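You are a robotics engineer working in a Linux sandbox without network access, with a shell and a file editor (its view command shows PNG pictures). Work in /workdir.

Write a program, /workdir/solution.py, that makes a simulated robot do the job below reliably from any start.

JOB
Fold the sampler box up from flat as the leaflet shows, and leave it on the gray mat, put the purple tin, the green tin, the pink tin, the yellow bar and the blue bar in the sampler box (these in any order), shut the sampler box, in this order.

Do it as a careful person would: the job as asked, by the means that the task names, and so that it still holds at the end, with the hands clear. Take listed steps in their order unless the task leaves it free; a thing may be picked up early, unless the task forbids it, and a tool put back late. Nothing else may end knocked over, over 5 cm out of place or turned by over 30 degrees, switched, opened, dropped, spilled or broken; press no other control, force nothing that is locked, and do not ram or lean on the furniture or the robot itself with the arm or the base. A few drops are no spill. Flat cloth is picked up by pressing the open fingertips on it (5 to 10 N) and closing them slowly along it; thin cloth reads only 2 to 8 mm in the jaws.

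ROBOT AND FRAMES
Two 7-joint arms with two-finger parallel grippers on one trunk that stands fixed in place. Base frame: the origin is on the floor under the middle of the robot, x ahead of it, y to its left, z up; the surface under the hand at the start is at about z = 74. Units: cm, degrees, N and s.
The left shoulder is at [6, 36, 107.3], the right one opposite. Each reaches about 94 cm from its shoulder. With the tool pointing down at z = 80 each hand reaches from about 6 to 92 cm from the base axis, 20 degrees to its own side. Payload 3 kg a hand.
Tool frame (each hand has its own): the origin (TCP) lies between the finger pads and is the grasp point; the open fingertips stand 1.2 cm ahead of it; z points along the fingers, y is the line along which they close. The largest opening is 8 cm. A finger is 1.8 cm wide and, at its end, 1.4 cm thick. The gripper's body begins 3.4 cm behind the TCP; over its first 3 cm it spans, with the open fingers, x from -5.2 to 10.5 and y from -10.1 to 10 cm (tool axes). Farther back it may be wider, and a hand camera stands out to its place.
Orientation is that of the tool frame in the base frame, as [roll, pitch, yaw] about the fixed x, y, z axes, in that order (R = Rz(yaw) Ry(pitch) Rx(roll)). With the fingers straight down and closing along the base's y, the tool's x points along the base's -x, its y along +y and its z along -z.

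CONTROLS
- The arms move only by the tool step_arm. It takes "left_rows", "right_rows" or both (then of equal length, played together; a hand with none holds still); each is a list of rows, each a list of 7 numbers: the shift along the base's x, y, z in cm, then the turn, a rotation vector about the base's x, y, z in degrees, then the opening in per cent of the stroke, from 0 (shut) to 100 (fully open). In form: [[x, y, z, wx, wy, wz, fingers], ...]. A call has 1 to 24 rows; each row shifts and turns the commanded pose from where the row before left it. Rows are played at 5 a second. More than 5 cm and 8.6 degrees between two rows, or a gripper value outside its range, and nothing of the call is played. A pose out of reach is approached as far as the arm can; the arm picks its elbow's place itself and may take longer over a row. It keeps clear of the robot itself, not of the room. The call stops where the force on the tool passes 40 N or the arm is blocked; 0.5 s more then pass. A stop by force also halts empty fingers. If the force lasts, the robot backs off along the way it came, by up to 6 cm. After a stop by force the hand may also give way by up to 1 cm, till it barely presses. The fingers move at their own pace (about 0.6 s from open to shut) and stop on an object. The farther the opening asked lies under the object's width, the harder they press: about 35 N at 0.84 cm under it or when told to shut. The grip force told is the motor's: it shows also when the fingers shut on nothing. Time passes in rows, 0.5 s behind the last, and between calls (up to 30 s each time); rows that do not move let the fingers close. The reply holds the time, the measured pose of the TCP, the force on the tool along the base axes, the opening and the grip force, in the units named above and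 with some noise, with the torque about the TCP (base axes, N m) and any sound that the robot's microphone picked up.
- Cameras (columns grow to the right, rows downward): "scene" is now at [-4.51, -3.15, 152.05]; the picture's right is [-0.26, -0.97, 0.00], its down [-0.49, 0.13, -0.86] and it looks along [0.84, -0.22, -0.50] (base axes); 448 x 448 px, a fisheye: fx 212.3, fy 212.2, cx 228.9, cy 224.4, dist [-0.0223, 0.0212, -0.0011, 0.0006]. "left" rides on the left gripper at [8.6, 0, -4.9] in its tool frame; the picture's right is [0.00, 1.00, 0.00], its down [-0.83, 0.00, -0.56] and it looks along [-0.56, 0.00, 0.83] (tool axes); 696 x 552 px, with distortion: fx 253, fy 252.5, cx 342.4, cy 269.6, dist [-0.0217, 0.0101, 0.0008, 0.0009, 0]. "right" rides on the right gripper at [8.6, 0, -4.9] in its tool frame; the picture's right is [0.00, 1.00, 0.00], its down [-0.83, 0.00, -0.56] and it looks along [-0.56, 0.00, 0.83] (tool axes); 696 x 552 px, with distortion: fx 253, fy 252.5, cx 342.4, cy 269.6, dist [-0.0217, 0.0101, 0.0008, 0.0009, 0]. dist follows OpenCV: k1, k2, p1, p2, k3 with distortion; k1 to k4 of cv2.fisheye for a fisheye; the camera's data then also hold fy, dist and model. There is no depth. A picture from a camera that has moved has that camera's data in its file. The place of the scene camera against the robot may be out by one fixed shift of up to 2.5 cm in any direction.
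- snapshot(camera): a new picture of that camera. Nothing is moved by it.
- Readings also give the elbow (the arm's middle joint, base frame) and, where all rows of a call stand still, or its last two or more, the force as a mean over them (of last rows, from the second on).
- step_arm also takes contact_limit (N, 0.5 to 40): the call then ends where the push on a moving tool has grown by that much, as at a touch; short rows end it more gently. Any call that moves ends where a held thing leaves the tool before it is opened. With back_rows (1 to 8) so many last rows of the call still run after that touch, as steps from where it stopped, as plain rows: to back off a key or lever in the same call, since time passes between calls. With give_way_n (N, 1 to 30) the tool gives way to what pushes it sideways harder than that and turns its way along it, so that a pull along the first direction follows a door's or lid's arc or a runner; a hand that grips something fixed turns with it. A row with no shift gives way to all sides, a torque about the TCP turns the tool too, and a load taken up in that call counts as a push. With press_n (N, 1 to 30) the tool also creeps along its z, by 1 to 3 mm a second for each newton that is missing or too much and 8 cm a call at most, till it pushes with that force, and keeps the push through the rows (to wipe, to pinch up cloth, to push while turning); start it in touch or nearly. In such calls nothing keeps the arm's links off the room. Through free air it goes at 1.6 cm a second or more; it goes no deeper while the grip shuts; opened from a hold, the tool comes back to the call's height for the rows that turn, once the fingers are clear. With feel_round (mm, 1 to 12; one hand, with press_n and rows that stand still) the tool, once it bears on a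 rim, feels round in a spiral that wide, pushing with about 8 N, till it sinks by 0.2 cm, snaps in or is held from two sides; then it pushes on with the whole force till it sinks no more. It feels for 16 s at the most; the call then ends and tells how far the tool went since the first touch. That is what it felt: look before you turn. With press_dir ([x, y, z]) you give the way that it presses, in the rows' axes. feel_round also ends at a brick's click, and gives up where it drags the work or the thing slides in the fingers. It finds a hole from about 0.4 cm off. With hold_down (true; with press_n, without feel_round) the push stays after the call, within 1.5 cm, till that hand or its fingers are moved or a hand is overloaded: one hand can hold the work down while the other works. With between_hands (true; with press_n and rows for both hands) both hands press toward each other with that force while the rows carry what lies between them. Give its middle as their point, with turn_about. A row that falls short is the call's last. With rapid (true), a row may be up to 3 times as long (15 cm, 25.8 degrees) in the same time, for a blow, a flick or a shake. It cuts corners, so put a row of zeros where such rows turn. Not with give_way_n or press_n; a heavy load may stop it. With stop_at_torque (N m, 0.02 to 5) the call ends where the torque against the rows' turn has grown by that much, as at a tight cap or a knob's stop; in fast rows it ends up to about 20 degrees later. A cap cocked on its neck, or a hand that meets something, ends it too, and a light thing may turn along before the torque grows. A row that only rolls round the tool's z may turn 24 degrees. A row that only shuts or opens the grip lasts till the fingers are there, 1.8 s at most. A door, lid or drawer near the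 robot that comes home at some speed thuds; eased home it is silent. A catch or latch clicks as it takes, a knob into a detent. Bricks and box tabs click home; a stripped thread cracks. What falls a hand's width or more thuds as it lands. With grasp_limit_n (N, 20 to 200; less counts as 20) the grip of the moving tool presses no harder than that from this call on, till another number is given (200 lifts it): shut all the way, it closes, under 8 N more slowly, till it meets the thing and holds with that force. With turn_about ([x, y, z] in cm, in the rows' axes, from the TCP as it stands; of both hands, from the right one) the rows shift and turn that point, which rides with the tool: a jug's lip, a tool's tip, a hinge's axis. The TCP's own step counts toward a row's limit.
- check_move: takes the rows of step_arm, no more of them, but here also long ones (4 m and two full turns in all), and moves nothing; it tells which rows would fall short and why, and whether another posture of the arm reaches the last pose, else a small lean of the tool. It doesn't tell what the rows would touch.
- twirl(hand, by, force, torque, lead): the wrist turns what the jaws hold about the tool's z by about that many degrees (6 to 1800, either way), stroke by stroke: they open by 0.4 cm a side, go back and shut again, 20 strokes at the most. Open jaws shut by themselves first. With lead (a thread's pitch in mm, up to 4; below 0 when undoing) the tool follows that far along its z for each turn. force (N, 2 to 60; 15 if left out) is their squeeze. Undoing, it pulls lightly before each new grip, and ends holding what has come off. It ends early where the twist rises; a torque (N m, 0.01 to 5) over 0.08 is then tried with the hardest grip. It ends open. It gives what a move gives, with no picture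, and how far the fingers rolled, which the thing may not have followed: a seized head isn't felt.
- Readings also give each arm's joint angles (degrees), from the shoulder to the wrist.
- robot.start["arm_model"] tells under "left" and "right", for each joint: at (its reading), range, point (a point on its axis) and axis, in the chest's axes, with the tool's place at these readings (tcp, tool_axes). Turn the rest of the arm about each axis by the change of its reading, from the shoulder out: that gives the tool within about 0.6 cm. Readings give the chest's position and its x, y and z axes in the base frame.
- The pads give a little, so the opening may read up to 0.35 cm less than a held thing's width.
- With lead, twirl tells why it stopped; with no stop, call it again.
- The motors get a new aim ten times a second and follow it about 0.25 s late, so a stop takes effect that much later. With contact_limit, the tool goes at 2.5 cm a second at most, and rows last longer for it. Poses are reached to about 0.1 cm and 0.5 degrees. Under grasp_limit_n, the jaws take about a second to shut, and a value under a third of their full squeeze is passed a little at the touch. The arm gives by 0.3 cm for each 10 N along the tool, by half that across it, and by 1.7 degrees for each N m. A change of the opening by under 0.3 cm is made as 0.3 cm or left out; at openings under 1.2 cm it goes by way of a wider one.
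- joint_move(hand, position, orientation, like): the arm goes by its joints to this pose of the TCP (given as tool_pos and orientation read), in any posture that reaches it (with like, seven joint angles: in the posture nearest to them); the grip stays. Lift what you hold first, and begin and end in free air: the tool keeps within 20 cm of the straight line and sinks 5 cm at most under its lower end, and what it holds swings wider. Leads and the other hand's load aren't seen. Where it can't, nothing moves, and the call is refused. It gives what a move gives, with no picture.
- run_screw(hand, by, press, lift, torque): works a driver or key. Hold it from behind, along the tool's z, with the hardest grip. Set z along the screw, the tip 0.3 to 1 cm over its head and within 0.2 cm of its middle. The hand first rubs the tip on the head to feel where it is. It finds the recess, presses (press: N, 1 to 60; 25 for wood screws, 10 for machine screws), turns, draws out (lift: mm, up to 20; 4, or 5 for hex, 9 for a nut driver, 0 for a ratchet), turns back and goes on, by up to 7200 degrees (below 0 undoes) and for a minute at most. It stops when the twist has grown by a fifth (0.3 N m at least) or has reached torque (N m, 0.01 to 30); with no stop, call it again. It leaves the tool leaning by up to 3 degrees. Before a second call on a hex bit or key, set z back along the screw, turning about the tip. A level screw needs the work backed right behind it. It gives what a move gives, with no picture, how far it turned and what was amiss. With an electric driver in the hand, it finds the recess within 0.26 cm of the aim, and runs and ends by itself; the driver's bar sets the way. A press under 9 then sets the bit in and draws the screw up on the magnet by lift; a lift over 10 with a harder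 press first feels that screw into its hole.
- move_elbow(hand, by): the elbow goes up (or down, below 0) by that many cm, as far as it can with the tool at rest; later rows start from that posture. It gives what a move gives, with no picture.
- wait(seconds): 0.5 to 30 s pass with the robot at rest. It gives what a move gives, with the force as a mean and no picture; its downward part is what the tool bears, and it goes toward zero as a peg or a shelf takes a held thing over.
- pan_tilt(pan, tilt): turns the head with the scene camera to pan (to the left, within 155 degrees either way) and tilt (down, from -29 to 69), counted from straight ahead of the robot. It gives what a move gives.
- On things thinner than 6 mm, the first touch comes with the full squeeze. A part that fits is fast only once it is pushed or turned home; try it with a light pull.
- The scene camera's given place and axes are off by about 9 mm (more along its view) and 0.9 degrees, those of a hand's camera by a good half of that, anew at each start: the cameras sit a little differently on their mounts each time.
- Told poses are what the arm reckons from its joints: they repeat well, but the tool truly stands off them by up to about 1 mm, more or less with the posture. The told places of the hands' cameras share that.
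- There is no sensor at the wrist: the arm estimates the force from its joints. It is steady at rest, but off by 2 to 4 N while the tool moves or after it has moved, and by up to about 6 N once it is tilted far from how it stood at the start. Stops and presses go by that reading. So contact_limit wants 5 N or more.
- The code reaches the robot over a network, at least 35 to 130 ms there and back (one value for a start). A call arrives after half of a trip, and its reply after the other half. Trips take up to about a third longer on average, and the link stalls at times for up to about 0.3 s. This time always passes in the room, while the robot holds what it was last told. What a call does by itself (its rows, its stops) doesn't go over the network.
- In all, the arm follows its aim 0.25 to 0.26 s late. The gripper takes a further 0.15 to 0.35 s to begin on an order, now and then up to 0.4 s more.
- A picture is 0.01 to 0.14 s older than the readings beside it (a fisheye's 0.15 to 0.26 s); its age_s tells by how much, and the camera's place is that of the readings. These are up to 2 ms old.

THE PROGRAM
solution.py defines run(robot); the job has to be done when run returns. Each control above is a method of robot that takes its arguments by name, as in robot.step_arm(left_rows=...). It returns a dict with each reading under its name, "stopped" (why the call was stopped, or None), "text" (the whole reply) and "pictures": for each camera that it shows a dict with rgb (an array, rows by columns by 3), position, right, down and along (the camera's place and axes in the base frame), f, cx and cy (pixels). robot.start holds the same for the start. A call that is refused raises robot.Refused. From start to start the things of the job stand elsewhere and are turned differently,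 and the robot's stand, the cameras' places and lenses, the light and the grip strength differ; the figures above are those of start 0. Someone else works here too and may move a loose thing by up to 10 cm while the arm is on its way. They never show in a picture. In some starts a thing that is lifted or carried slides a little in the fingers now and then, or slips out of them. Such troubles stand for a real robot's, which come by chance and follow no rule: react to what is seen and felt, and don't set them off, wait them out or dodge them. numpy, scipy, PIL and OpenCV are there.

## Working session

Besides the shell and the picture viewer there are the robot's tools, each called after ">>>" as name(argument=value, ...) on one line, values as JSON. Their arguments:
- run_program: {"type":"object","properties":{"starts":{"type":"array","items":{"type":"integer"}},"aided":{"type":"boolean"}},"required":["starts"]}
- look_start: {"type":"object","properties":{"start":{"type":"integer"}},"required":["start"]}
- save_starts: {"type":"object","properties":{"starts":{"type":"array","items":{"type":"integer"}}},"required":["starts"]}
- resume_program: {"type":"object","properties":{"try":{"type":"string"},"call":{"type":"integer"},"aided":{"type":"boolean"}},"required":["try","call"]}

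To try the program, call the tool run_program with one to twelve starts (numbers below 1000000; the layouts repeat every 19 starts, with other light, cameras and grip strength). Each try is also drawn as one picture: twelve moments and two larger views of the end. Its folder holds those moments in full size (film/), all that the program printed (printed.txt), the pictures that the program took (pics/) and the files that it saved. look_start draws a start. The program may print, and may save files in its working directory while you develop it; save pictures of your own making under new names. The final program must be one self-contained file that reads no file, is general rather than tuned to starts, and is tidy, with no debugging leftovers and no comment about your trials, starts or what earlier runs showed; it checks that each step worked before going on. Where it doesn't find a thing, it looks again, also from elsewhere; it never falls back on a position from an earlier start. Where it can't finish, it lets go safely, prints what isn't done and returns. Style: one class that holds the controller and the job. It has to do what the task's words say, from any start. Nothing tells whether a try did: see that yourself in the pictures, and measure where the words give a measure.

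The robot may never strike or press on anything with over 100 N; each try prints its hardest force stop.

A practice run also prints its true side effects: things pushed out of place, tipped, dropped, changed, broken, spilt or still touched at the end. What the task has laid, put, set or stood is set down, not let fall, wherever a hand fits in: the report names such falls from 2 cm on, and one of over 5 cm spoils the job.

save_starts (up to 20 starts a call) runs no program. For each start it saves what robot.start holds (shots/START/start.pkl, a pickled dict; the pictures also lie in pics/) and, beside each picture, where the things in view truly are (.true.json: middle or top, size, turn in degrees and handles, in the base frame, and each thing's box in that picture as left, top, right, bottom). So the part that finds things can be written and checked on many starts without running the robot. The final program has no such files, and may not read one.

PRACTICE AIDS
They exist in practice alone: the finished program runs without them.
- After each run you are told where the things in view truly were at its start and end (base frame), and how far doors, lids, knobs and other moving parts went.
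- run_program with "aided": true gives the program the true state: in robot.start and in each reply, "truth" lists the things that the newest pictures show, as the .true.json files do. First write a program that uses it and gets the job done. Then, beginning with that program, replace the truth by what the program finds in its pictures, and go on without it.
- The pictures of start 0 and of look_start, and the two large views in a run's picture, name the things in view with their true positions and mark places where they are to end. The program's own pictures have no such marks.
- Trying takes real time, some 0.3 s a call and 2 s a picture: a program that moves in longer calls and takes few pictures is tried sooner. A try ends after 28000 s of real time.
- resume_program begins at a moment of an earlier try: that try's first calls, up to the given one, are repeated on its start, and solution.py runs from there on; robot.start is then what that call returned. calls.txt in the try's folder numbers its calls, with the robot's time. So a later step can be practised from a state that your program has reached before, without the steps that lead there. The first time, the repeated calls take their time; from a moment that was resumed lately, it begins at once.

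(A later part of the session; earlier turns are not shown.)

```bash
cd /workdir && cat src/e_items.py src/f_job.py
```

```text
    # ------------------------------------------------------------------ packing

    def find_item(self, name):
        """Looks for an item from high up, first where it was lost. Gives it and the points of the other items."""
        lookouts = [(self.mat + (x, y), facing) for x, y, facing in ((-10, 30, 0), (-6, -2, -90), (-6, 16, -45), (-8, 44, 0), (4, 26, 60))]
        for spot, facing in ([] if self.lost is None else [(self.lost, -90)]) + lookouts:
            self.go('left', [self.at(self.local([*spot, MAT_Z + 22]) - CAMERA_OUT * turn(UP, facing)[:, 0], facing, gap=8)])
            self.lift_elbows()
            view = self.view('left')
            item = self.spot([view], name, MAT_Z + 0.6, 0.1)
            if item and item['misfit'] < 0.4:
                others = [self.spot([view], each, MAT_Z + 0.6, 0.1) for each in SLOTS if each != name]
                return item, self.local(np.vstack([np.zeros((0, 3))] + [other['points'] for other in others if other]))
        raise RuntimeError(f'the {name} is not to be seen')

    @staticmethod
    def clearance(place, *obstacles):
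        """How far a place is, on the level, from the box's walls and other obstacles."""
        return np.linalg.norm(np.vstack([WALLS, *obstacles])[:, :2] - place[:2], axis=1).min()

    def grip(self, name, item, others):
        """The facing and width at which to take an item and how far the jaws may open, or None if the fingers have no room."""
        place, body, rated = self.local(item['place']), self.local(item['points'])[:, :2], []
        facings = wrap(cv2.minAreaRect(np.float32(body))[2] + np.arange(0, 360, 15))
        widths = np.ptp(body @ [-sin(facings), cos(facings)], axis=0)
        usable = (widths < np.minimum(np.roll(widths, 1), np.roll(widths, -1)) + 0.1) & (np.abs(facings) < 110)
        for facing, width in zip(facings[usable], widths[usable]):
            room = 1.4
            for points, thickness in ((others if place[2] < 1.6 else others[:0], FINGER), (WALLS, 2.7)):
                aside, along, _ = np.abs((points - place) @ turn(UP, facing)).T
                room = np.min(along[(aside < 1.2) & (along > width / 2 - 0.3)] - width / 2 - thickness, initial=room)
            if room > 0.2:
                worth = room - abs(facing) / 300 - 0.6 * abs(width - WIDTH[name[-3:]])
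                rated.append((worth, facing, width, width + 2 * max(room - 0.2, 0.3)))
        return max(rated)[1:] if rated else None

    def outlook(self, item, wanted):
        """The facing, near the wanted one, at which the box does not hide an item from the camera."""
        def cost(facing):
            eye = item['place'] + self.axes @ turn(UP, facing) @ (CAMERA_OUT, 0, 14)
            return (self.first_hit(self.frames(self.state), eye, item['points'] + UP * 0.5)[1] < 1).mean() + abs(facing - wanted) / 2000

        return min([wanted, *range(-105, 106, 15)], key=cost)

    def sight(self, name):
        """Two close views give an item's place, the height that it lies at and how it lies."""
        item, others = self.find_item(name)
        for _ in range(3):
            (x, y, _), views = self.local(item['place']), []
            facing = self.outlook(item, (self.grip(name, item, others) or (0,))[0])
            aside = 5 * turn(UP, facing)[:, 1]
            for point in ((x, y, 9.5) + aside * np.sign(aside @ ((0, -15, 0) - np.array([x, y, 0]))), (x, y, 8)):
                self.go('left', [self.at(point, facing, gap=8)])
                views.append(self.view('left'))
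            item = self.spot(views, name, MAT_Z + 0.6, 1.0) or self.spot(views[1:], name, MAT_Z + 0.6, 0.1)
            if not item:
                break
            if item['misfit'] < 0.2 and np.linalg.norm(self.local(item['place'])[:2] - (x, y)) < 2:
                return item, others
        raise RuntimeError(f'the {name} was not where it had been seen')

    def holds(self):
        return abs(self.now['left_finger_gap'] - self.load['width']) < 0.5

    def take(self, name, item, others, facing, width, gap):
        """Near the box the fingers go less deep, so that the gripper's body stays above the walls.

        An item that is held aslant or by the wrong sides gets a free spot before the box, to be put down there first.
        """
        (x, y, middle), floor = self.local(item['middle']), max(item['place'][2] - MAT_Z, 0)
        z = max(floor + 0.5, middle - 1.2, 1.15 if self.clearance((x, y)) < 11.5 else 0)
        self.go('left', [self.at((x, y, 8), facing, gap=gap, rows=4)])
        if not self.try_move(left=[self.at((x, y, z), facing, step=0.5)], contact_limit=12):
            z = self.tips('left')[2] + 0.1
            if z > middle + 0.5:
                raise RuntimeError(f'the fingers did not get down beside the {name}')
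            self.go('left', [self.at((x, y, z), facing)])
        self.go('left', [dict(gap=0, rows=7)], grasp_limit_n=20)
        self.load, self.lost = dict(name=name, width=width, below=z - floor, source=self.pose('left')), None
        if item['tilt'] > 12 or abs(width - WIDTH[name[-3:]]) > 0.4:
            self.load['aside'] = max([(across, -16) for across in (0, 5, -5, 10)], key=lambda spot: min(self.clearance(spot, others), 7.5))
        if not self.holds():
            raise RuntimeError(f'the fingers missed the {name}')
        self.go('left', [self.at((x, y, 7 + self.load['below']), facing, step=2)])

    def stroke(self, start, facing, shift, **options):
        """The shut left fingers come down to a point, or onto what lies there, and move on by a shift."""
        self.go('left', [self.at((*start[:2], 9), facing, gap=0, rows=5)])
        self.try_move(left=[self.at(start, facing, step=0.4)], contact_limit=7)
        self.go('left', [dict(rows=2), self.by(*shift, step=0.4)], **options)
        self.rise(9, 'left')
        self.lost = self.pose('left')[0][:2]

    def tip_over(self, item):
        """Pushes an item that stands on edge over onto its underside."""
        x, y, _ = -item['normal'] @ self.axes
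        angle, top = np.degrees(np.arctan2(y, x)), self.local(item['points'])[:, 2].max()
        start = np.append(self.local(item['place'])[:2] - 2.7 * np.array([cos(angle), sin(angle)]), top - 1)
        self.stroke(start, wrap(2 * angle) / 2, (4 * cos(angle), 4 * sin(angle), 0.8))

    def make_room(self, name, item, others):
        """Drags a hemmed-in item by its top to where the fingers have room."""
        def worth(shift):
            moved = {key: item[key] + self.axes @ shift for key in ('place', 'points')}
            return self.clearance(self.local(moved['place']), others) + bool(self.grip(name, moved, others))

        shift = max((reach * turn(UP, angle)[:, 0] for reach in (1, 2, 3) for angle in range(0, 360, 30)), key=worth)
        self.stroke(self.local(item['middle']) + UP * 0.6, self.outlook(item, 0), 1.1 * shift, press_n=5, press_dir=[0, 0, -1])

    def set_down(self, path):
        """Lowers the held item along the path, as far as it goes freely, and lets go of it."""
        if not self.try_move(left=path, contact_limit=10):
            if not self.holds() or self.pose('left')[0][2] > path[-1]['place'][2] + 2:
                raise RuntimeError(self.now['stopped'] or 'a pose is out of reach')
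        gap, self.load = self.load['width'] + 0.7, None
        self.go('left', [dict(gap=gap, rows=4), dict(by=UP * 8, step=2)])

    def put_aside(self):
        spot, below = self.load['aside'], self.load['below']
        self.go('left', [self.at((*spot, 7 + below), -90)])
        self.set_down([self.at((*spot, below + 0.1), -90, step=0.5)])
        self.lost = self.pose('left')[0][:2]

    def put_in(self, name, look):
        """An item comes in over the middle of the front wall, goes down there, and on to its slot just above the floor.

        One that is packed a second time goes straight down to its slot, as the middle is taken by then.
        """
        (x, y, facing), below = SLOTS[name], self.load['below']
        stops = [(x, y)] if name in self.packed else [(0.4 * x, -1.5), (x, min(y, -0.5)), (x, y)]
        outside = [(0.4 * x, -13)] if self.tips('left')[1] < -15 else []
        self.go('left', [self.at((*spot, 7 + below), facing) for spot in outside + stops[:1]])
        if look:
            self.look('left')
        place, turned = self.pose('left')
        held = self.spot([self.view('left')], name, place[2] - TIP - below, 0.1)
        slid = (held['place'] - place) @ turned[:, 0] if held and held['misfit'] < 0.22 and held['tilt'] < 12 else 0.0
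        shift = -turned[:, 0] @ self.axes * (slid if abs(slid) > 0.4 else 0.0)
        self.go('left', [self.at(shift + (*stops[0], 7 + below), facing)])
        self.set_down([self.at(shift + (*stop, max(1.2, CARD + below + 0.25)), facing, step=0.5) for stop in stops])

    def pack(self, name):
        """Packs an item, or brings one that lies badly a step nearer to being packed."""
        fetch = not self.load
        if fetch:
            item, others = self.sight(name)
            grip = self.grip(name, item, others)
            if item['tilt'] > 75 and self.clearance(self.local(item['place']), others) > 6.5:
                return self.tip_over(item)
            if not grip:
                return self.make_room(name, item, others)
            self.take(name, item, others, *grip)
        if 'aside' in self.load:
            self.put_aside()
        else:
            self.put_in(name, look=fetch)

    def astray(self, *names):
        """Those of the items that are not seen inside the box, clear of the lid and of where its wings and flap come down."""
        missing = list(names)
        for x, y in ((0, 6), (2.5, 9), (-2.5, 3)):
            self.go('left', [self.at((x, y, 12), -90)])
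            self.lift_elbows()
            self.look('left')
            view = self.view('left')
            for name in tuple(missing):
                item = self.spot([view], name, MAT_Z + CARD, 0.1)
                if item and item['misfit'] < 0.25 and (np.abs(self.local(item['points']) - (0, 0.5, 0)) < (8.5, 6.8, 5)).all():
                    missing.remove(name)
            if not missing:
                break
        return missing

    # ------------------------------------------------------------------ the job

    def retreat(self):
        """Takes the hands off the box, back the way they point, and lifts them clear. A held item stays held."""
        if self.load and not self.holds():
            self.load, self.lost = None, self.pose('left')[0][:2]
        paths = {}
        for hand in HANDS:
            gap = 0 if self.load and hand == 'left' else min(self.now[hand + '_finger_gap'] + 1.2, 8)
            back = -self.pose(hand)[1][:, 2] * np.clip(12 - self.tips(hand)[2], 0, 7)
            paths[hand] = [dict(by=UP * 0.2), dict(gap=gap, rows=4), dict(by=back, step=1)]
        self.try_move(**paths)
        self.rise(14)

    def safely(self, action):
        """What the action gives; where it goes wrong, the hands back off and it gives None."""
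        try:
            return action()
        except (RuntimeError, self.robot.Refused) as trouble:
            print(f'{self.step}: {trouble}')
            self.trouble = True
            self.retreat()

    def check(self, question):
        for _ in range(3):
            answer = self.safely(question)
            if answer is not None:
                return answer
        raise RuntimeError('it cannot be checked')

    def attempt(self, step, action, done, tries=4):
        """Does a step and checks it, and tries again where it went wrong."""
        self.step = step
        for _ in range(tries):
            self.trouble = False
            self.safely(action)
            if self.check(done):
                return
        raise RuntimeError(f'it did not work in {tries} tries')

    def bent(self, hinge):
        rest = REST[hinge.split()[-1]]
        self.review([{hinge: angle} for angle in np.linspace(0, rest, 5)])
        return self.state[hinge] > 0.84 * rest

    def posed(self, hinges, *options):
        """Whether the hinges are best explained by the last of the options."""
        self.review([dict(zip(hinges, option)) for option in options])
        return all(abs(self.state[hinge] - angle) < 18 for hinge, angle in zip(hinges, options[-1]))

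    def latched(self):
        """A front wall that has clicked home locks itself, the sides and their front ears upright."""
        self.posed(('front', 'top', 'inner'), *ROLL)
        if self.clicked and self.state['front'] > 78 and self.state['top'] + self.state['inner'] > 155:
            self.locked = 'front', 'top', 'inner', 'near side', 'far side', 'near front ear', 'far front ear'
            self.state.update(dict.fromkeys(self.locked, 90.0))
        return bool(self.locked)

    def fold_up(self):
        """The box lies near the robot while the hands work beyond it, and farther out while they work on this side."""
        near, out = self.mat[0] - 7, np.clip(58.5, self.mat[0] - 6, self.mat[0] + 3)
        steps = [('near side', near, self.fold_side, 1), ('far side', near, self.fold_side, -1),
                 ('far front ear', near, self.fold_ear, -1, -1), ('far back ear', near, self.fold_ear, -1, 1),
                 ('near front ear', out, self.fold_ear, 1, -1), ('near back ear', out, self.fold_ear, 1, 1),
                 ('front', out, self.roll_front),
                 ('near wing', out, self.fold_lid_part, 1, 170, 2), ('far wing', out, self.fold_lid_part, -1, 170, 2),
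                 ('flap', out, self.fold_lid_part, 0, 125, 0)]
        for hinge, x, action, *how in steps:
            self.attempt(f'fold the {hinge}', lambda: (self.slide_box(x, self.mat[1] - 3), action(*how)),
                         lambda: self.latched() if hinge == 'front' else self.bent(hinge))
        self.attempt('raise the back wall', self.raise_back, lambda: self.posed(('back', 'lid'), (0, 0), (15, 0), (36, 0)))

    def stow(self, name):
        """An item that has slipped from the fingers is taken up again, wherever it has fallen."""
        def done():
            if self.trouble:
                self.fallen.add(name)
                self.review()
            return not self.load and self.lost is None and not self.astray(name)

        self.attempt(f'pack the {name}', lambda: self.pack(name), done, 12)
        self.packed.add(name)

    def work(self):
        self.step = 'find the blank'
        if not any(self.calibrate() for _ in range(3)):
            raise RuntimeError('the pictures do not agree on where it is')
        self.fold_up()
        for name in SLOTS:
            self.stow(name)
        self.step = 'check the contents'
        for name in self.check(lambda: self.astray(*SLOTS)):
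            self.stow(name)
        self.attempt('shut the lid', self.shut_lid, lambda: self.posed(('back', 'lid', 'flap'), *LID_POSES))

    def do_job(self):
        try:
            self.work()
            print('The box is folded, packed and shut.')
        except (RuntimeError, self.robot.Refused) as trouble:
            print(f'Not done: "{self.step}" and the steps after it ({trouble}).')
            self.let_go()

    def let_go(self):
        """Puts a held item back where it was taken and clears the hands."""
        try:
            self.retreat()
            if self.load:
                place, turned = self.load['source']
                self.go('left', [dict(place=place + UP * 10, turned=turned), dict(place=place + UP * 3, step=2)])
                self.set_down([dict(place=place, step=0.5)])
        except (RuntimeError, self.robot.Refused) as trouble:
            print(f'The hands are not clear ({trouble}).')


def run(robot):
    BoxPacker(robot).do_job()
```

```bash
cd /workdir && cat src/b_motion.py src/d_steps.py
```

```text
class BoxPacker:
    def __init__(self, robot):
        self.robot = robot
        self.now = robot.start
        self.jaw = {hand: self.now[hand + '_finger_gap'] for hand in HANDS}
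        self.aim = {}
        self.step = self.trouble = self.load = self.lost = None
        self.mat = None
        self.white, self.locked, self.clicked = {}, (), False
        self.packed, self.fallen = set(), set()
        self.state = {'x': 0.0, 'y': 0.0, 'yaw': 180.0, **dict.fromkeys(HINGES + MOUNTS['left'] + MOUNTS['right'], 0.0)}

    @property
    def origin(self):
        return np.array([self.state['x'], self.state['y'], MAT_Z])

    @property
    def axes(self):
        return turn(UP, self.state['yaw'])

    # ------------------------------------------------------------------ motion

    def pose(self, hand):
        return (np.array(self.now[hand + '_tool_pos'], float),
                Rotation.from_euler('xyz', self.now[hand + '_orientation'], degrees=True).as_matrix())

    def local(self, place):
        """A place of the base frame in the box's frame."""
        return (place - self.origin) @ self.axes

    def tips(self, hand):
        place, turned = self.pose(hand)
        return self.local(place + TIP * turned[:, 2])

    def at(self, point, facing, lean=0.0, edge=None, **more):
        """A stop of a path, with the fingertips at a point of the box's frame.

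        The camera's side of the hand faces `facing`, and the hand leans toward the lid by `lean`. With `edge`, a
        direction, the point is where the outer edge of the fingertip on that side goes.
        """
        turned = turn([-lean, 0, 0]) @ turn(UP, facing) @ np.diag([1.0, -1.0, -1.0])
        place = np.asarray(point, float) - TIP * turned[:, 2]
        if edge is not None:
            place -= turned[:, 1] * np.sign(turned[:, 1] @ edge) * (FINGER + more.get('gap', 0.0) / 2)
        return dict(place=self.origin + self.axes @ place, turned=self.axes @ turned, **more)

    def by(self, x, y, z, **more):
        """A stop that lies a shift along the box's axes from the one before."""
        return dict(by=self.axes @ [x, y, z], **more)

    def poses(self, hand, path):
        """The poses and openings, one for each row, that lead through the stops of a path."""
        def split(matrix):
            yaw = wrap(np.degrees(np.arctan2(-matrix[0, 1], matrix[1, 1])), WRIST_MIDDLE[hand])
            return yaw, turn(UP, -yaw) @ matrix

        poses = [(*self.aim[hand], self.jaw[hand])]
        for stop in path:
            place, turned, gap = poses[-1]
            shift, new_gap = stop.get('place', place) + stop.get('by', 0.0) - place, stop.get('gap', gap)
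            (yaw, lean), (new_yaw, new_lean) = split(turned), split(stop.get('turned', turned))
            tilt = Rotation.from_matrix(new_lean @ lean.T).as_rotvec(degrees=True)
            count = int(np.ceil(max(np.linalg.norm(shift) / stop.get('step', 4.0), stop.get('rows', 1),
                                    np.hypot(new_yaw - yaw, np.linalg.norm(tilt)) / 8.0) - 1e-6))
            poses += [(place + shift * part, turn(UP, yaw + (new_yaw - yaw) * part) @ turn(tilt, part) @ lean,
                       gap + (new_gap - gap) * part if stop.get('ramp') else new_gap)
                      for part in np.arange(1, count + 1) / count]
        return poses[1:]

    def row(self, hand, place, turned, gap):
        shift, twist = place - self.aim[hand][0], Rotation.from_matrix(turned @ self.aim[hand][1].T).as_rotvec(degrees=True)
        part = 1 / max(1.0, np.linalg.norm(shift) / 4.9, np.linalg.norm(twist) / 8.5)
        self.aim[hand], self.jaw[hand] = (self.aim[hand][0] + shift * part, turn(twist, part) @ self.aim[hand][1]), gap
        return [*map(float, shift * part), *map(float, twist * part), float(np.clip(gap / 8 * 100, 0, 100))]

    def play(self, rows, options):
        self.now = self.robot.step_arm(**rows, **options)
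        self.clicked |= 'click' in self.now['text']

    def try_move(self, left=None, right=None, onward=False, **options):
        """Moves one hand or both along their paths and tells whether they got through.

        A path starts from the measured pose, or with `onward` from the last aim of a hand that is pushed off it.
        Card that slides off a finger counts as a lost load and ends a call; the path then goes on.
        """
        paths = {hand: path for hand, path in zip(HANDS, (left, right)) if path}
        self.aim.update({hand: self.pose(hand) for hand in paths if not onward or hand not in self.aim})
        plans = {hand: self.poses(hand, path) for hand, path in paths.items()}
        count, done = max(map(len, plans.values())), 0
        while done < count:
            part = range(done, min(done + 24, count))
            self.play({hand + '_rows': [self.row(hand, *plan[min(i, len(plan) - 1)]) for i in part]
                       for hand, plan in plans.items()}, options)
            stop = self.now['stopped'] or ''
            if stop or 'out of reach' in self.now['text']:
                self.aim = {hand: self.pose(hand) for hand in plans}
                if 'left the tool' not in stop or self.load:
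                    return False
                done += max(int(re.search(r'row (\d+)', stop).group(1)) - 1, 0)
            else:
                done = part.stop
        return True

    def move(self, left=None, right=None, **options):
        if not self.try_move(left, right, **options):
            raise RuntimeError(self.now['stopped'] or 'a pose is out of reach')

    def go(self, hand, path, **options):
        self.move(**{hand: path}, **options)

    def swing(self, hand, stop, posture):
        """Goes to a stop in free air by the joints, and ends in the posture nearest to the given one."""
        orientation = Rotation.from_matrix(stop['turned']).as_euler('xyz', degrees=True)
        self.now = self.robot.joint_move(hand=hand, position=stop['place'].tolist(), orientation=orientation.tolist(), like=posture)
        if self.now['stopped']:
            raise RuntimeError(self.now['stopped'])

    def wait(self, seconds):
        self.now = self.robot.wait(seconds=seconds)

    def press(self, hand, force):
        """Bears down on what is just under the hand; the push stays until the hand is moved."""
        for _ in range(5):
            missing = force - self.now[hand + '_contact_force'][2]
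            if missing < 3:
                return
            self.go(hand, [dict(by=-UP * missing / STIFFNESS, step=0.3)], onward=True)
        raise RuntimeError('there is nothing to bear on')

    def brace(self, hand, way):
        """A hand that bears down also pushes sideways; this turns that push along a way of the box's frame."""
        way = self.axes @ way
        self.go(hand, [dict(by=way * np.clip((6 + way @ self.now[hand + '_contact_force']) / STIFFNESS, 0, 0.6), step=0.2)], onward=True)

    def rise(self, height, *hands):
        """Lifts the hands straight up till their fingertips are at least that high."""
        self.move(**{hand: [dict(by=UP * max(height - self.tips(hand)[2], 0), step=2.5)] for hand in hands or HANDS})

    def lift_elbows(self):
        """Rows let an elbow drift outward, where the wall is; this brings it back over its arm."""
        for hand, outward in zip(HANDS, (1, -1)):
            arm, elbow = (np.subtract(self.now[hand + part][:2], SHOULDER[hand]) for part in ('_tool_pos', '_elbow'))
            if outward * (arm[0] * elbow[1] - arm[1] * elbow[0]) > 8 * np.linalg.norm(arm):
                self.now = self.robot.move_elbow(hand=hand, by=20)

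    # ------------------------------------------------------------------ folding

    def slide_box(self, x, y):
        """Drags the box under the right hand's fingertips to a place, its lid to the right, unless it is there."""
        def error():
            return np.array([x, y, MAT_Z]) - self.origin, wrap(180 - self.state['yaw'])

        shift, twist = error()
        if np.linalg.norm(shift) < 2.2 and abs(twist) < 6:
            return
        grip = 17 if self.state['near side'] > 20 else 11.5
        self.move(left=[self.at((0, -14, 20), -90, gap=8)], right=[self.at((0, grip, 10), 0, gap=8)])
        self.look()
        self.go('right', [self.at((0, grip, 1.3), 0, step=2), self.at((0, grip, 0.45), 0, step=0.4)])
        for _ in range(5):
            shift, twist = error()
            if np.linalg.norm(shift) < 0.8 and abs(twist) < 2.5:
                break
            (place, turned), more = self.pose('right'), 1.25 * twist + np.clip(twist, -3, 3)
            goal = self.origin + shift + turn(UP, twist) @ (place - self.origin)
            path = [dict(rows=2), dict(place=goal, turned=turn(UP, more) @ turned, step=1.0, rows=max(3, abs(more) / 2.5))]
            self.try_move(right=path, press_n=8, press_dir=[0, 0, -1])
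            self.state = self.find_box([self.view('left')])
            self.look('left')
        self.rise(10, 'right')

    def pin(self, hand, y, **other):
        """Holds the blank down with open fingertips."""
        self.move(**{hand: [self.at((0, y, 10), 0, gap=8)]}, **other)
        self.look()
        self.go(hand, [self.at((0, y, 1.4), 0, step=2.5), self.at((0, y, 0.55), 0, step=0.5)])
        self.press(hand, 23)

    def lift_edge(self, hand, name, hinge, out, width, facing, first, arc):
        """Raises a flat panel by its cut edge with the back of a finger, and follows `arc` under it.

        Unless the edge stands up already, the hand feels for the card's height, and a short first stroke sets the
        crease, so that the finger then gets under it.
        """
        def at(reach, z, **more):
            return self.at(hinge + out * reach + UP * (z + floor), facing, edge=-out, gap=0, **more)

        def start(z):
            return [at(width + 0.6, z, step=0.25), at(width + 0.1, z, step=0.25), at(width - 0.6, z, step=0.35)]

        floor, flat = 0.0, self.state[name] < 25
        self.go(hand, [at(width - 2.4, 8)])
        self.look(hand)
        if flat:
            self.go(hand, [at(width - 2.4, 2, step=2), at(width - 2.4, 0.7, step=0.7)])
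            self.go(hand, [at(width - 2.4, -0.1, step=0.2), dict(rows=1)])
            floor = self.tips(hand)[2] - CARD
            self.go(hand, [at(width - 2.4, 0.8), at(width + 0.7, 0.8), at(width + 0.7, 0.55)], onward=True)
            self.note('floor %.3f' % floor)
            stroke = [at(width * cos(a) - 0.6, 0.1 + width * sin(a), step=0.33 if a < 15 else 0.5)
                      for a in np.arange(10, first + 1, 9.5)]
            self.go(hand, start(0.1) + stroke + [at(width + 0.7, width * sin(first), step=0.9), at(width + 0.7, 0.55, step=1)])
            self.note('one')
        else:
            self.go(hand, [at(width + 0.7, 8), at(width + 0.7, 2, step=2), at(width + 0.7, 0.55, step=0.7)])
        self.go(hand, start(0.16 if flat and first < 40 else 0.35) + [at(reach, z, step=0.55) for reach, z in arc], contact_limit=16)
        self.note('two')

    def fold(self, hand, name, hinge, out, width, facing, end, hold, lean=0):
        """Raises a flat panel and bends it on to the angle `end`, from which it springs back."""
        hinge, out = np.array([*hinge, 0.0]), np.array([*out, 0.0])

        def at(angle, **more):
            radius = width - 1.1
            point = (hinge + out * (radius * cos(angle) + 0.15 * sin(angle))
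                     + UP * (HINGE_Z + radius * sin(angle) - 0.15 * cos(angle)))
            return self.at(point, facing, lean * np.clip((angle - 84) / 50, 0, 1), edge=-out, **more)

        self.brace('left' if hand == 'right' else 'right', out)
        self.lift_edge(hand, name, hinge, out, width, facing, 29,
                       [(width * cos(a) - 0.5, width * sin(a) - 0.45) for a in (20, 32, 44, 56, 68)])
        self.go(hand, [at(a) for a in np.linspace(84, end - 12, 6)] + [at(end, step=0.25)])
        self.note('end')
        if hold:
            self.wait(hold)
        self.go(hand, [at(a) for a in np.linspace(end - 18, 55, 6)] + [dict(by=UP * 6)])

    def fold_side(self, side):
        """The hand whose shoulder is farther off folds the near side, the other one the far side."""
        hand, holder, end = ('left', 'right', -1) if side > 0 else ('right', 'left', 1)
        self.pin(holder, -11.5 * end, **{hand: [self.at((13.4 * side, 5.5 * end, 10), 90 * end, gap=0)]})
        self.fold(hand, 'near side' if side > 0 else 'far side', (SIDE_X * side, 5.5 * end), (side, 0), WALL, 90 * end, 146, 4)
        self.rise(10)

    def fold_ear(self, side, end):
        """One hand clamps the side while the other sweeps its ear in and squeezes it against the side."""
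        hand, holder = ('right', 'left') if end > 0 else ('left', 'right')

        def clamp(x, z, **more):
            return self.at((side * x, -5 * end, z), -90 * end, -20 * end, **more)

        def at(x, y, z=3.15, **more):
            return self.at((side * x, end * y, z), 90 * end, 12 * end, **more)

        def sweep(angle, z=3.15, **more):
            return at(SIDE_X - 3.9 * sin(angle) + 3.2, EAR_Y + 3.9 * cos(angle), z, **more)

        self.swing('right', sweep(-38, 12) if hand == 'right' else clamp(9.7, 12), ELBOW_OUT)
        self.move(**{holder: [clamp(9.7, 9, gap=4)], hand: [sweep(-38, 9, gap=5)]})
        self.look()
        self.go(holder, [clamp(9.7, 8), clamp(9.7, 3, step=1.7)])
        self.go(holder, [clamp(9.5, 3, gap=0, rows=5), clamp(9.3, 3, rows=2)], grasp_limit_n=20)
        self.look(hand)
        self.go(hand, [sweep(-38, 8), sweep(-38, step=1.7)] + [sweep(a) for a in range(-20, 121, 14)])
        self.go(hand, [at(SIDE_X - 0.2, 3.9, rows=2), at(SIDE_X - 0.21, 3.9, gap=0.65, ramp=True, rows=6), dict(rows=5)])
        self.note('pinch')
        self.go(hand, [at(SIDE_X - 0.2, 3.9, gap=5, ramp=True, rows=4), *map(sweep, (120, 100, 80, 65)), sweep(65, 9, step=2)])
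        self.go(holder, [dict(gap=3, rows=4), dict(by=UP * 6, step=2)])

    def front_edge(self, y, z, lean, toward, gap=0.7, **more):
        """The left fingers' edge toward the lid (1) or away from it (-1), at a place counted from the front wall's hinge."""
        return self.at((ROLL_X, y - WALL_Y, z), 0, -lean, edge=toward * TO_LID, gap=gap, **more)

    def front_pads(self, inner, outer, z, lean=0, **more):
        """The left pads at two places counted from the front wall's hinge; the lean turns them about the outer one."""
        half = (inner - outer) / 2
        return self.at((ROLL_X, outer + half * cos(lean) - WALL_Y, z + half * sin(lean)), 0, -lean, gap=2 * half, ramp=True, **more)

    def hold_lid(self):
        self.go('right', [self.at((0, 16, 1.3), 90, 15, step=2), self.at((0, 16, 0.7), 90, 15, step=0.4)])
        self.press('right', 15)

    def roll_front(self):
        if self.state['top'] < 35:
            self.crease_front()
        else:
            self.catch_front()
        self.latch_front()

    def crease_front(self):
        """Raises the front wall while the right hand keeps the sides upright, creases its top and gets astride of it."""
        edge, pads, knee = self.front_edge, self.front_pads, WALL + WALL_TOP / 2
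        self.swing('right', self.at((0, 6.8, 12), 90, 12), ELBOW_OUT)
        self.move(left=[self.at((ROLL_X, -18, 10), 0, gap=0)], right=[self.at((0, 6.8, 10), 90, 12, gap=0)])
        self.look()
        self.go('right', [self.at((0, 6.8, 2.4), 90, 12, step=2), self.at((0, 6.8, 1.5), 90, 12, step=0.4)])
        self.press('right', 20)
        self.lift_edge('left', 'front', np.array([ROLL_X, -WALL_Y - knee, 0]), -TO_LID, INNER + WALL_TOP / 2, 0, 48,
                       [(10.55 * cos(a) - knee, 10.55 * sin(a) - 0.85) for a in (15, 30, 45, 60)])
        self.look('left', front=42, top=17, inner=19)
        self.go('left', [edge(-2.5, 9.05, 10, 1, step=0.7), edge(0.5, 9.25, 22, 1, step=0.7), edge(2.6, 8.95, 35, 1, step=0.7)])
        self.note('up')
        self.go('left', [edge(0.6, 6.7, 35, -1, step=0.25), edge(0.8, 5.8, 35, -1, step=0.25)])
        self.note('on')
        self.go('right', [dict(by=UP * 1.5, step=0.5), self.at((0, 16, 5), 90, 15, gap=8, step=2)])
        self.go('left', [edge(0.85, 5.2, 35, -1, step=0.2), edge(0.85, 4.6, 35, -1, step=0.2)], onward=True)
        self.note('creased')
        self.hold_lid()
        self.go('left', [edge(0.9, 6.2, 35, -1, step=0.3), pads(3.6, 2.9, 6.4, step=0.5), pads(3.9, -3.7, 6.3, rows=6)], onward=True)
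        self.note('astride')
        self.go('left', [pads(3.9, -3.5, 5.0, step=0.4), pads(3.8, -2.4, 3.9, step=0.4)], onward=True, contact_limit=22)

    def catch_front(self):
        """Gets astride of a front wall that has sprung back: one finger sets it upright, the other comes down on the inner wall."""
        pads = self.front_pads
        self.move(left=[pads(1.5, -6.5, 10, 35)], right=[self.at((0, 16, 10), 90, 15, gap=8)])
        self.look()
        self.hold_lid()
        arc = [pads(7.85 - r * cos(a), -0.15 - r * cos(a), r * sin(a), 35, step=0.6) for a, r in ((33, 4.5), (50, 4.4), (65, 4.3), (78, 4.3))]
        self.go('left', [pads(1.5, -6.5, 5, 35, step=2), pads(2.5, -5.5, 2.5, 35, step=1)] + arc)
        self.note('caught')
        self.go('left', [pads(4.3, -1, 4.3, 35, rows=4), pads(3.7, -1, 3.9, rows=12)], contact_limit=22)
        self.note('over')

    def latch_front(self):
        """Rolls the inner wall down over the ears, pinches its tabs over their slots, and pushes them home with the palm."""
        pads = self.front_pads
        self.go('left', [pads(*stop, step=0.4) for stop in ((3.3, -1.1, 2.9), (2.8, -0.5, 1.9), (2.5, -0.3, 1.2))],
                onward=True, contact_limit=22, grasp_limit_n=200)
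        self.note('in')
        self.go('right', [dict(by=UP * 3, step=0.6)], onward=True)
        self.clicked = False
        for z in (1.2, 1.5, 1.8):
            self.go('left', [pads(2.5, -0.3, z, step=0.3), pads(1.1, -0.15, z, rows=5), dict(rows=4)], onward=True, grasp_limit_n=200)
            self.note('pads')
            self.go('left', [pads(1.1, -0.15, 0.85, step=0.2)], onward=True)
            self.go('left', [dict(gap=0, rows=6)], grasp_limit_n=20)
            self.note('shut')
            for _ in range(10):
                if self.clicked or self.now['left_finger_gap'] > 1.1 or self.now['left_contact_force'][2] > 34:
                    break
                self.go('left', [dict(by=-UP * 0.2, rows=2)], onward=True)
            self.note('down')
            self.go('left', [pads(0.6, 0, 1.0, step=0.4), pads(1.6, -0.9, 1.0, rows=5)], onward=True)
            if self.clicked:
                self.press('left', 27)
                self.note('seat')
                return self.rise(10)
        raise RuntimeError('the front wall did not click home')

    def fold_lid_part(self, side, end, hold):
        """Folds a wing of the lid, or with side 0 its flap, while the left hand holds the lid down."""
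        def holder(z, y=14.8, **more):
            return self.at((-1.7 * side or -2, y + (side == 0), z + 0.5), 90, -35, **more)

        edge_y = WALL_Y + WALL + LID
        hinge, out, facing = ((WING_X * side, 23.6), (side, 0), 90) if side else ((5.5, edge_y), (0, 1), 0)
        self.move(left=[holder(9, 6, gap=8)], right=[dict(rows=2), self.at((*np.add(hinge, 3.4 * np.array(out)), 9), facing, gap=0)])
        self.look('right')
        self.go('left', [holder(7.5, 12), holder(1.4, step=2.5), holder(0.55, step=0.5)])
        self.press('left', 23)
        self.fold('right', ('flap', 'near wing', 'far wing')[side], hinge, out, FLAP, facing, end, hold, lean=0 if side else 30)
        self.move(left=[holder(7.5, 12, step=2.5), holder(11, 0)], right=[dict(by=UP * 3)])

    def under_lid(self, back, reach=2.5, **more):
        """The right fingertips under the lid's far edge, with the back wall and the lid in line at that angle."""
        far = (WALL + LID + 0.1) * np.array([cos(back), sin(back)]) + 0.15 * np.array([sin(back), -cos(back)])
        way = max(back, 45)
        y, z = far + [WALL_Y, HINGE_Z] - reach * np.array([cos(way), sin(way)]) + [0.64, -0.64]
        return self.at((0, y, z), 90, 45, **more)

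    def raise_back(self):
        """Tilts the box by its front wall to get a finger under the lid, and raises the back wall with it."""
        def roll(tilt, z=1.45, **more):
            return self.at((0, -7.3 + 0.4 * (cos(tilt) - 1) - z * sin(tilt), 0.4 * sin(tilt) + z * cos(tilt)), 0, -tilt, **more)

        self.move(left=[roll(0, 10, gap=4)], right=[self.at((0, 31, 10), 90, 20, gap=2)])
        self.look()
        self.move(left=[roll(0, 8), roll(0, step=2)], right=[self.at((0, 32, 9), 90, 45), self.at((0, 32, 5), 90, 45)])
        self.go('left', [dict(gap=0, rows=7)], grasp_limit_n=25)
        self.go('left', [roll(tilt) for tilt in (4, 8, 12, 16)])
        self.go('right', [self.under_lid(23, step=1.5)])
        self.go('left', [roll(tilt) for tilt in (12, 8, 4, 0)])
        self.press('left', 15)
        self.go('right', [self.under_lid(a, 2.5 - 0.7 * a / 90) for a in np.linspace(28, 98, 14)])
        self.note('back')
        self.go('right', [self.under_lid(a) for a in np.linspace(90, 34, 7)] + [self.by(0, 4, -1)])
        self.go('left', [dict(gap=4, rows=4), dict(by=UP * 9, step=2)])

    # ------------------------------------------------------------------ shutting

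    def shut_lid(self):
        """The right hand brings the lid over and then backs the box, while the left one tucks the flap in."""
        pivot = np.array([WALL_Y, RIM_Z])

        def hold(y, z, **more):
            return self.at((0, y - 4.5 * cos(20), z - 4 * sin(20)), 0, -20, **more)

        def on_lid(angle, reach, **more):
            lift = CARD / 2 + 0.9 * abs(sin(angle - 45))
            y, z = pivot + reach * np.array([-sin(angle), cos(angle)]) + lift * np.array([cos(angle), sin(angle)])
            return self.at((0, y, z), 90, 45, **more)

        def astride(angle, flap, gap=3.5, above=0.0, **more):
            along, normal = np.array([-sin(angle), cos(angle)]), np.array([cos(angle), sin(angle)])
            jaws, outside = np.array([cos(20), sin(20)]), along * sin(flap) + normal * cos(flap)
            inset = (CARD / 2 * (cos(flap) - 1) - 3.5 * jaws @ outside) / sin(flap)
            y, z = pivot + (LID - inset) * along + CARD / 2 * normal - jaws * gap / 2 + above * np.array([-jaws[1], jaws[0]])
            return self.at((0, y, z), 0, -20, gap=gap, ramp=True, **more)

        def behind(y, z, **more):
            return self.at((0, y + 0.74, z - 0.52), 90, 35, **more)

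        slope = self.state['back'] + 0.73 * self.state['lid']
        if slope < 85:
            self.move(left=[hold(-7.3, 11, gap=8)], right=[self.under_lid(slope - 6, -2, gap=0)])
            self.look()
            slope = self.state['back'] + 0.73 * self.state['lid'] - 3
            self.move(left=[hold(-7.3, 6.8, step=2), hold(-7.3, 5.85, step=0.4)],
                      right=[self.under_lid(slope - 2, -1), self.under_lid(slope + 1, step=1.5)], grasp_limit_n=200)
            self.press('left', 10)
            self.go('right', [self.under_lid(a, 2.0) for a in np.arange(92, slope + 3, -6.5)[::-1]]
                    + [on_lid(a, 12.6) for a in (12, 18, 24, 29)])
            self.note('29')
            self.go('left', [dict(by=UP, step=0.7), hold(-13, 7.5, step=2), hold(-15, 16, gap=3.5)])
        else:
            self.move(left=[hold(-15, 16, gap=3.5)], right=[on_lid(-35, 12.6, gap=0)], grasp_limit_n=200)
            self.look()
            self.go('right', [on_lid(a, 12.6) for a in range(-27, 30, 7)])
        self.go('right', [on_lid(36, 12.6), on_lid(43, 12.3), on_lid(50, 11.8), on_lid(56, 11), on_lid(56, 6, step=1.2)])
        self.look('left', back=90, lid=55)
        self.go('left', [astride(56, 80, above=6), astride(56, 80, above=2), astride(60, 78, step=1)])
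        self.note('taken')
        self.go('right', [self.by(0, 3, 0, step=1.5), behind(10, 7, gap=8), behind(9, 4.8, step=1.5), behind(7.7, 4.8, step=0.5)])
        self.go('left', [astride(64, 88, rows=3), astride(65, 106, rows=4), dict(rows=2)])
        self.go('left', [astride(72, 104, rows=3), astride(77, 101, rows=3)], contact_limit=12)
        self.note('77')
        self.go('left', [astride(79, 100, 8, rows=8)])
        self.go('left', [astride(a, 179 - a, 8, rows=2) for a in (83, 87, 89.5)], contact_limit=12)
        self.note('down')
        self.wait(4)
        self.go('left', [dict(by=UP * 8, step=1)])
        self.go('right', [self.by(0, 2, 0, step=0.5), dict(by=UP * 10)])
```

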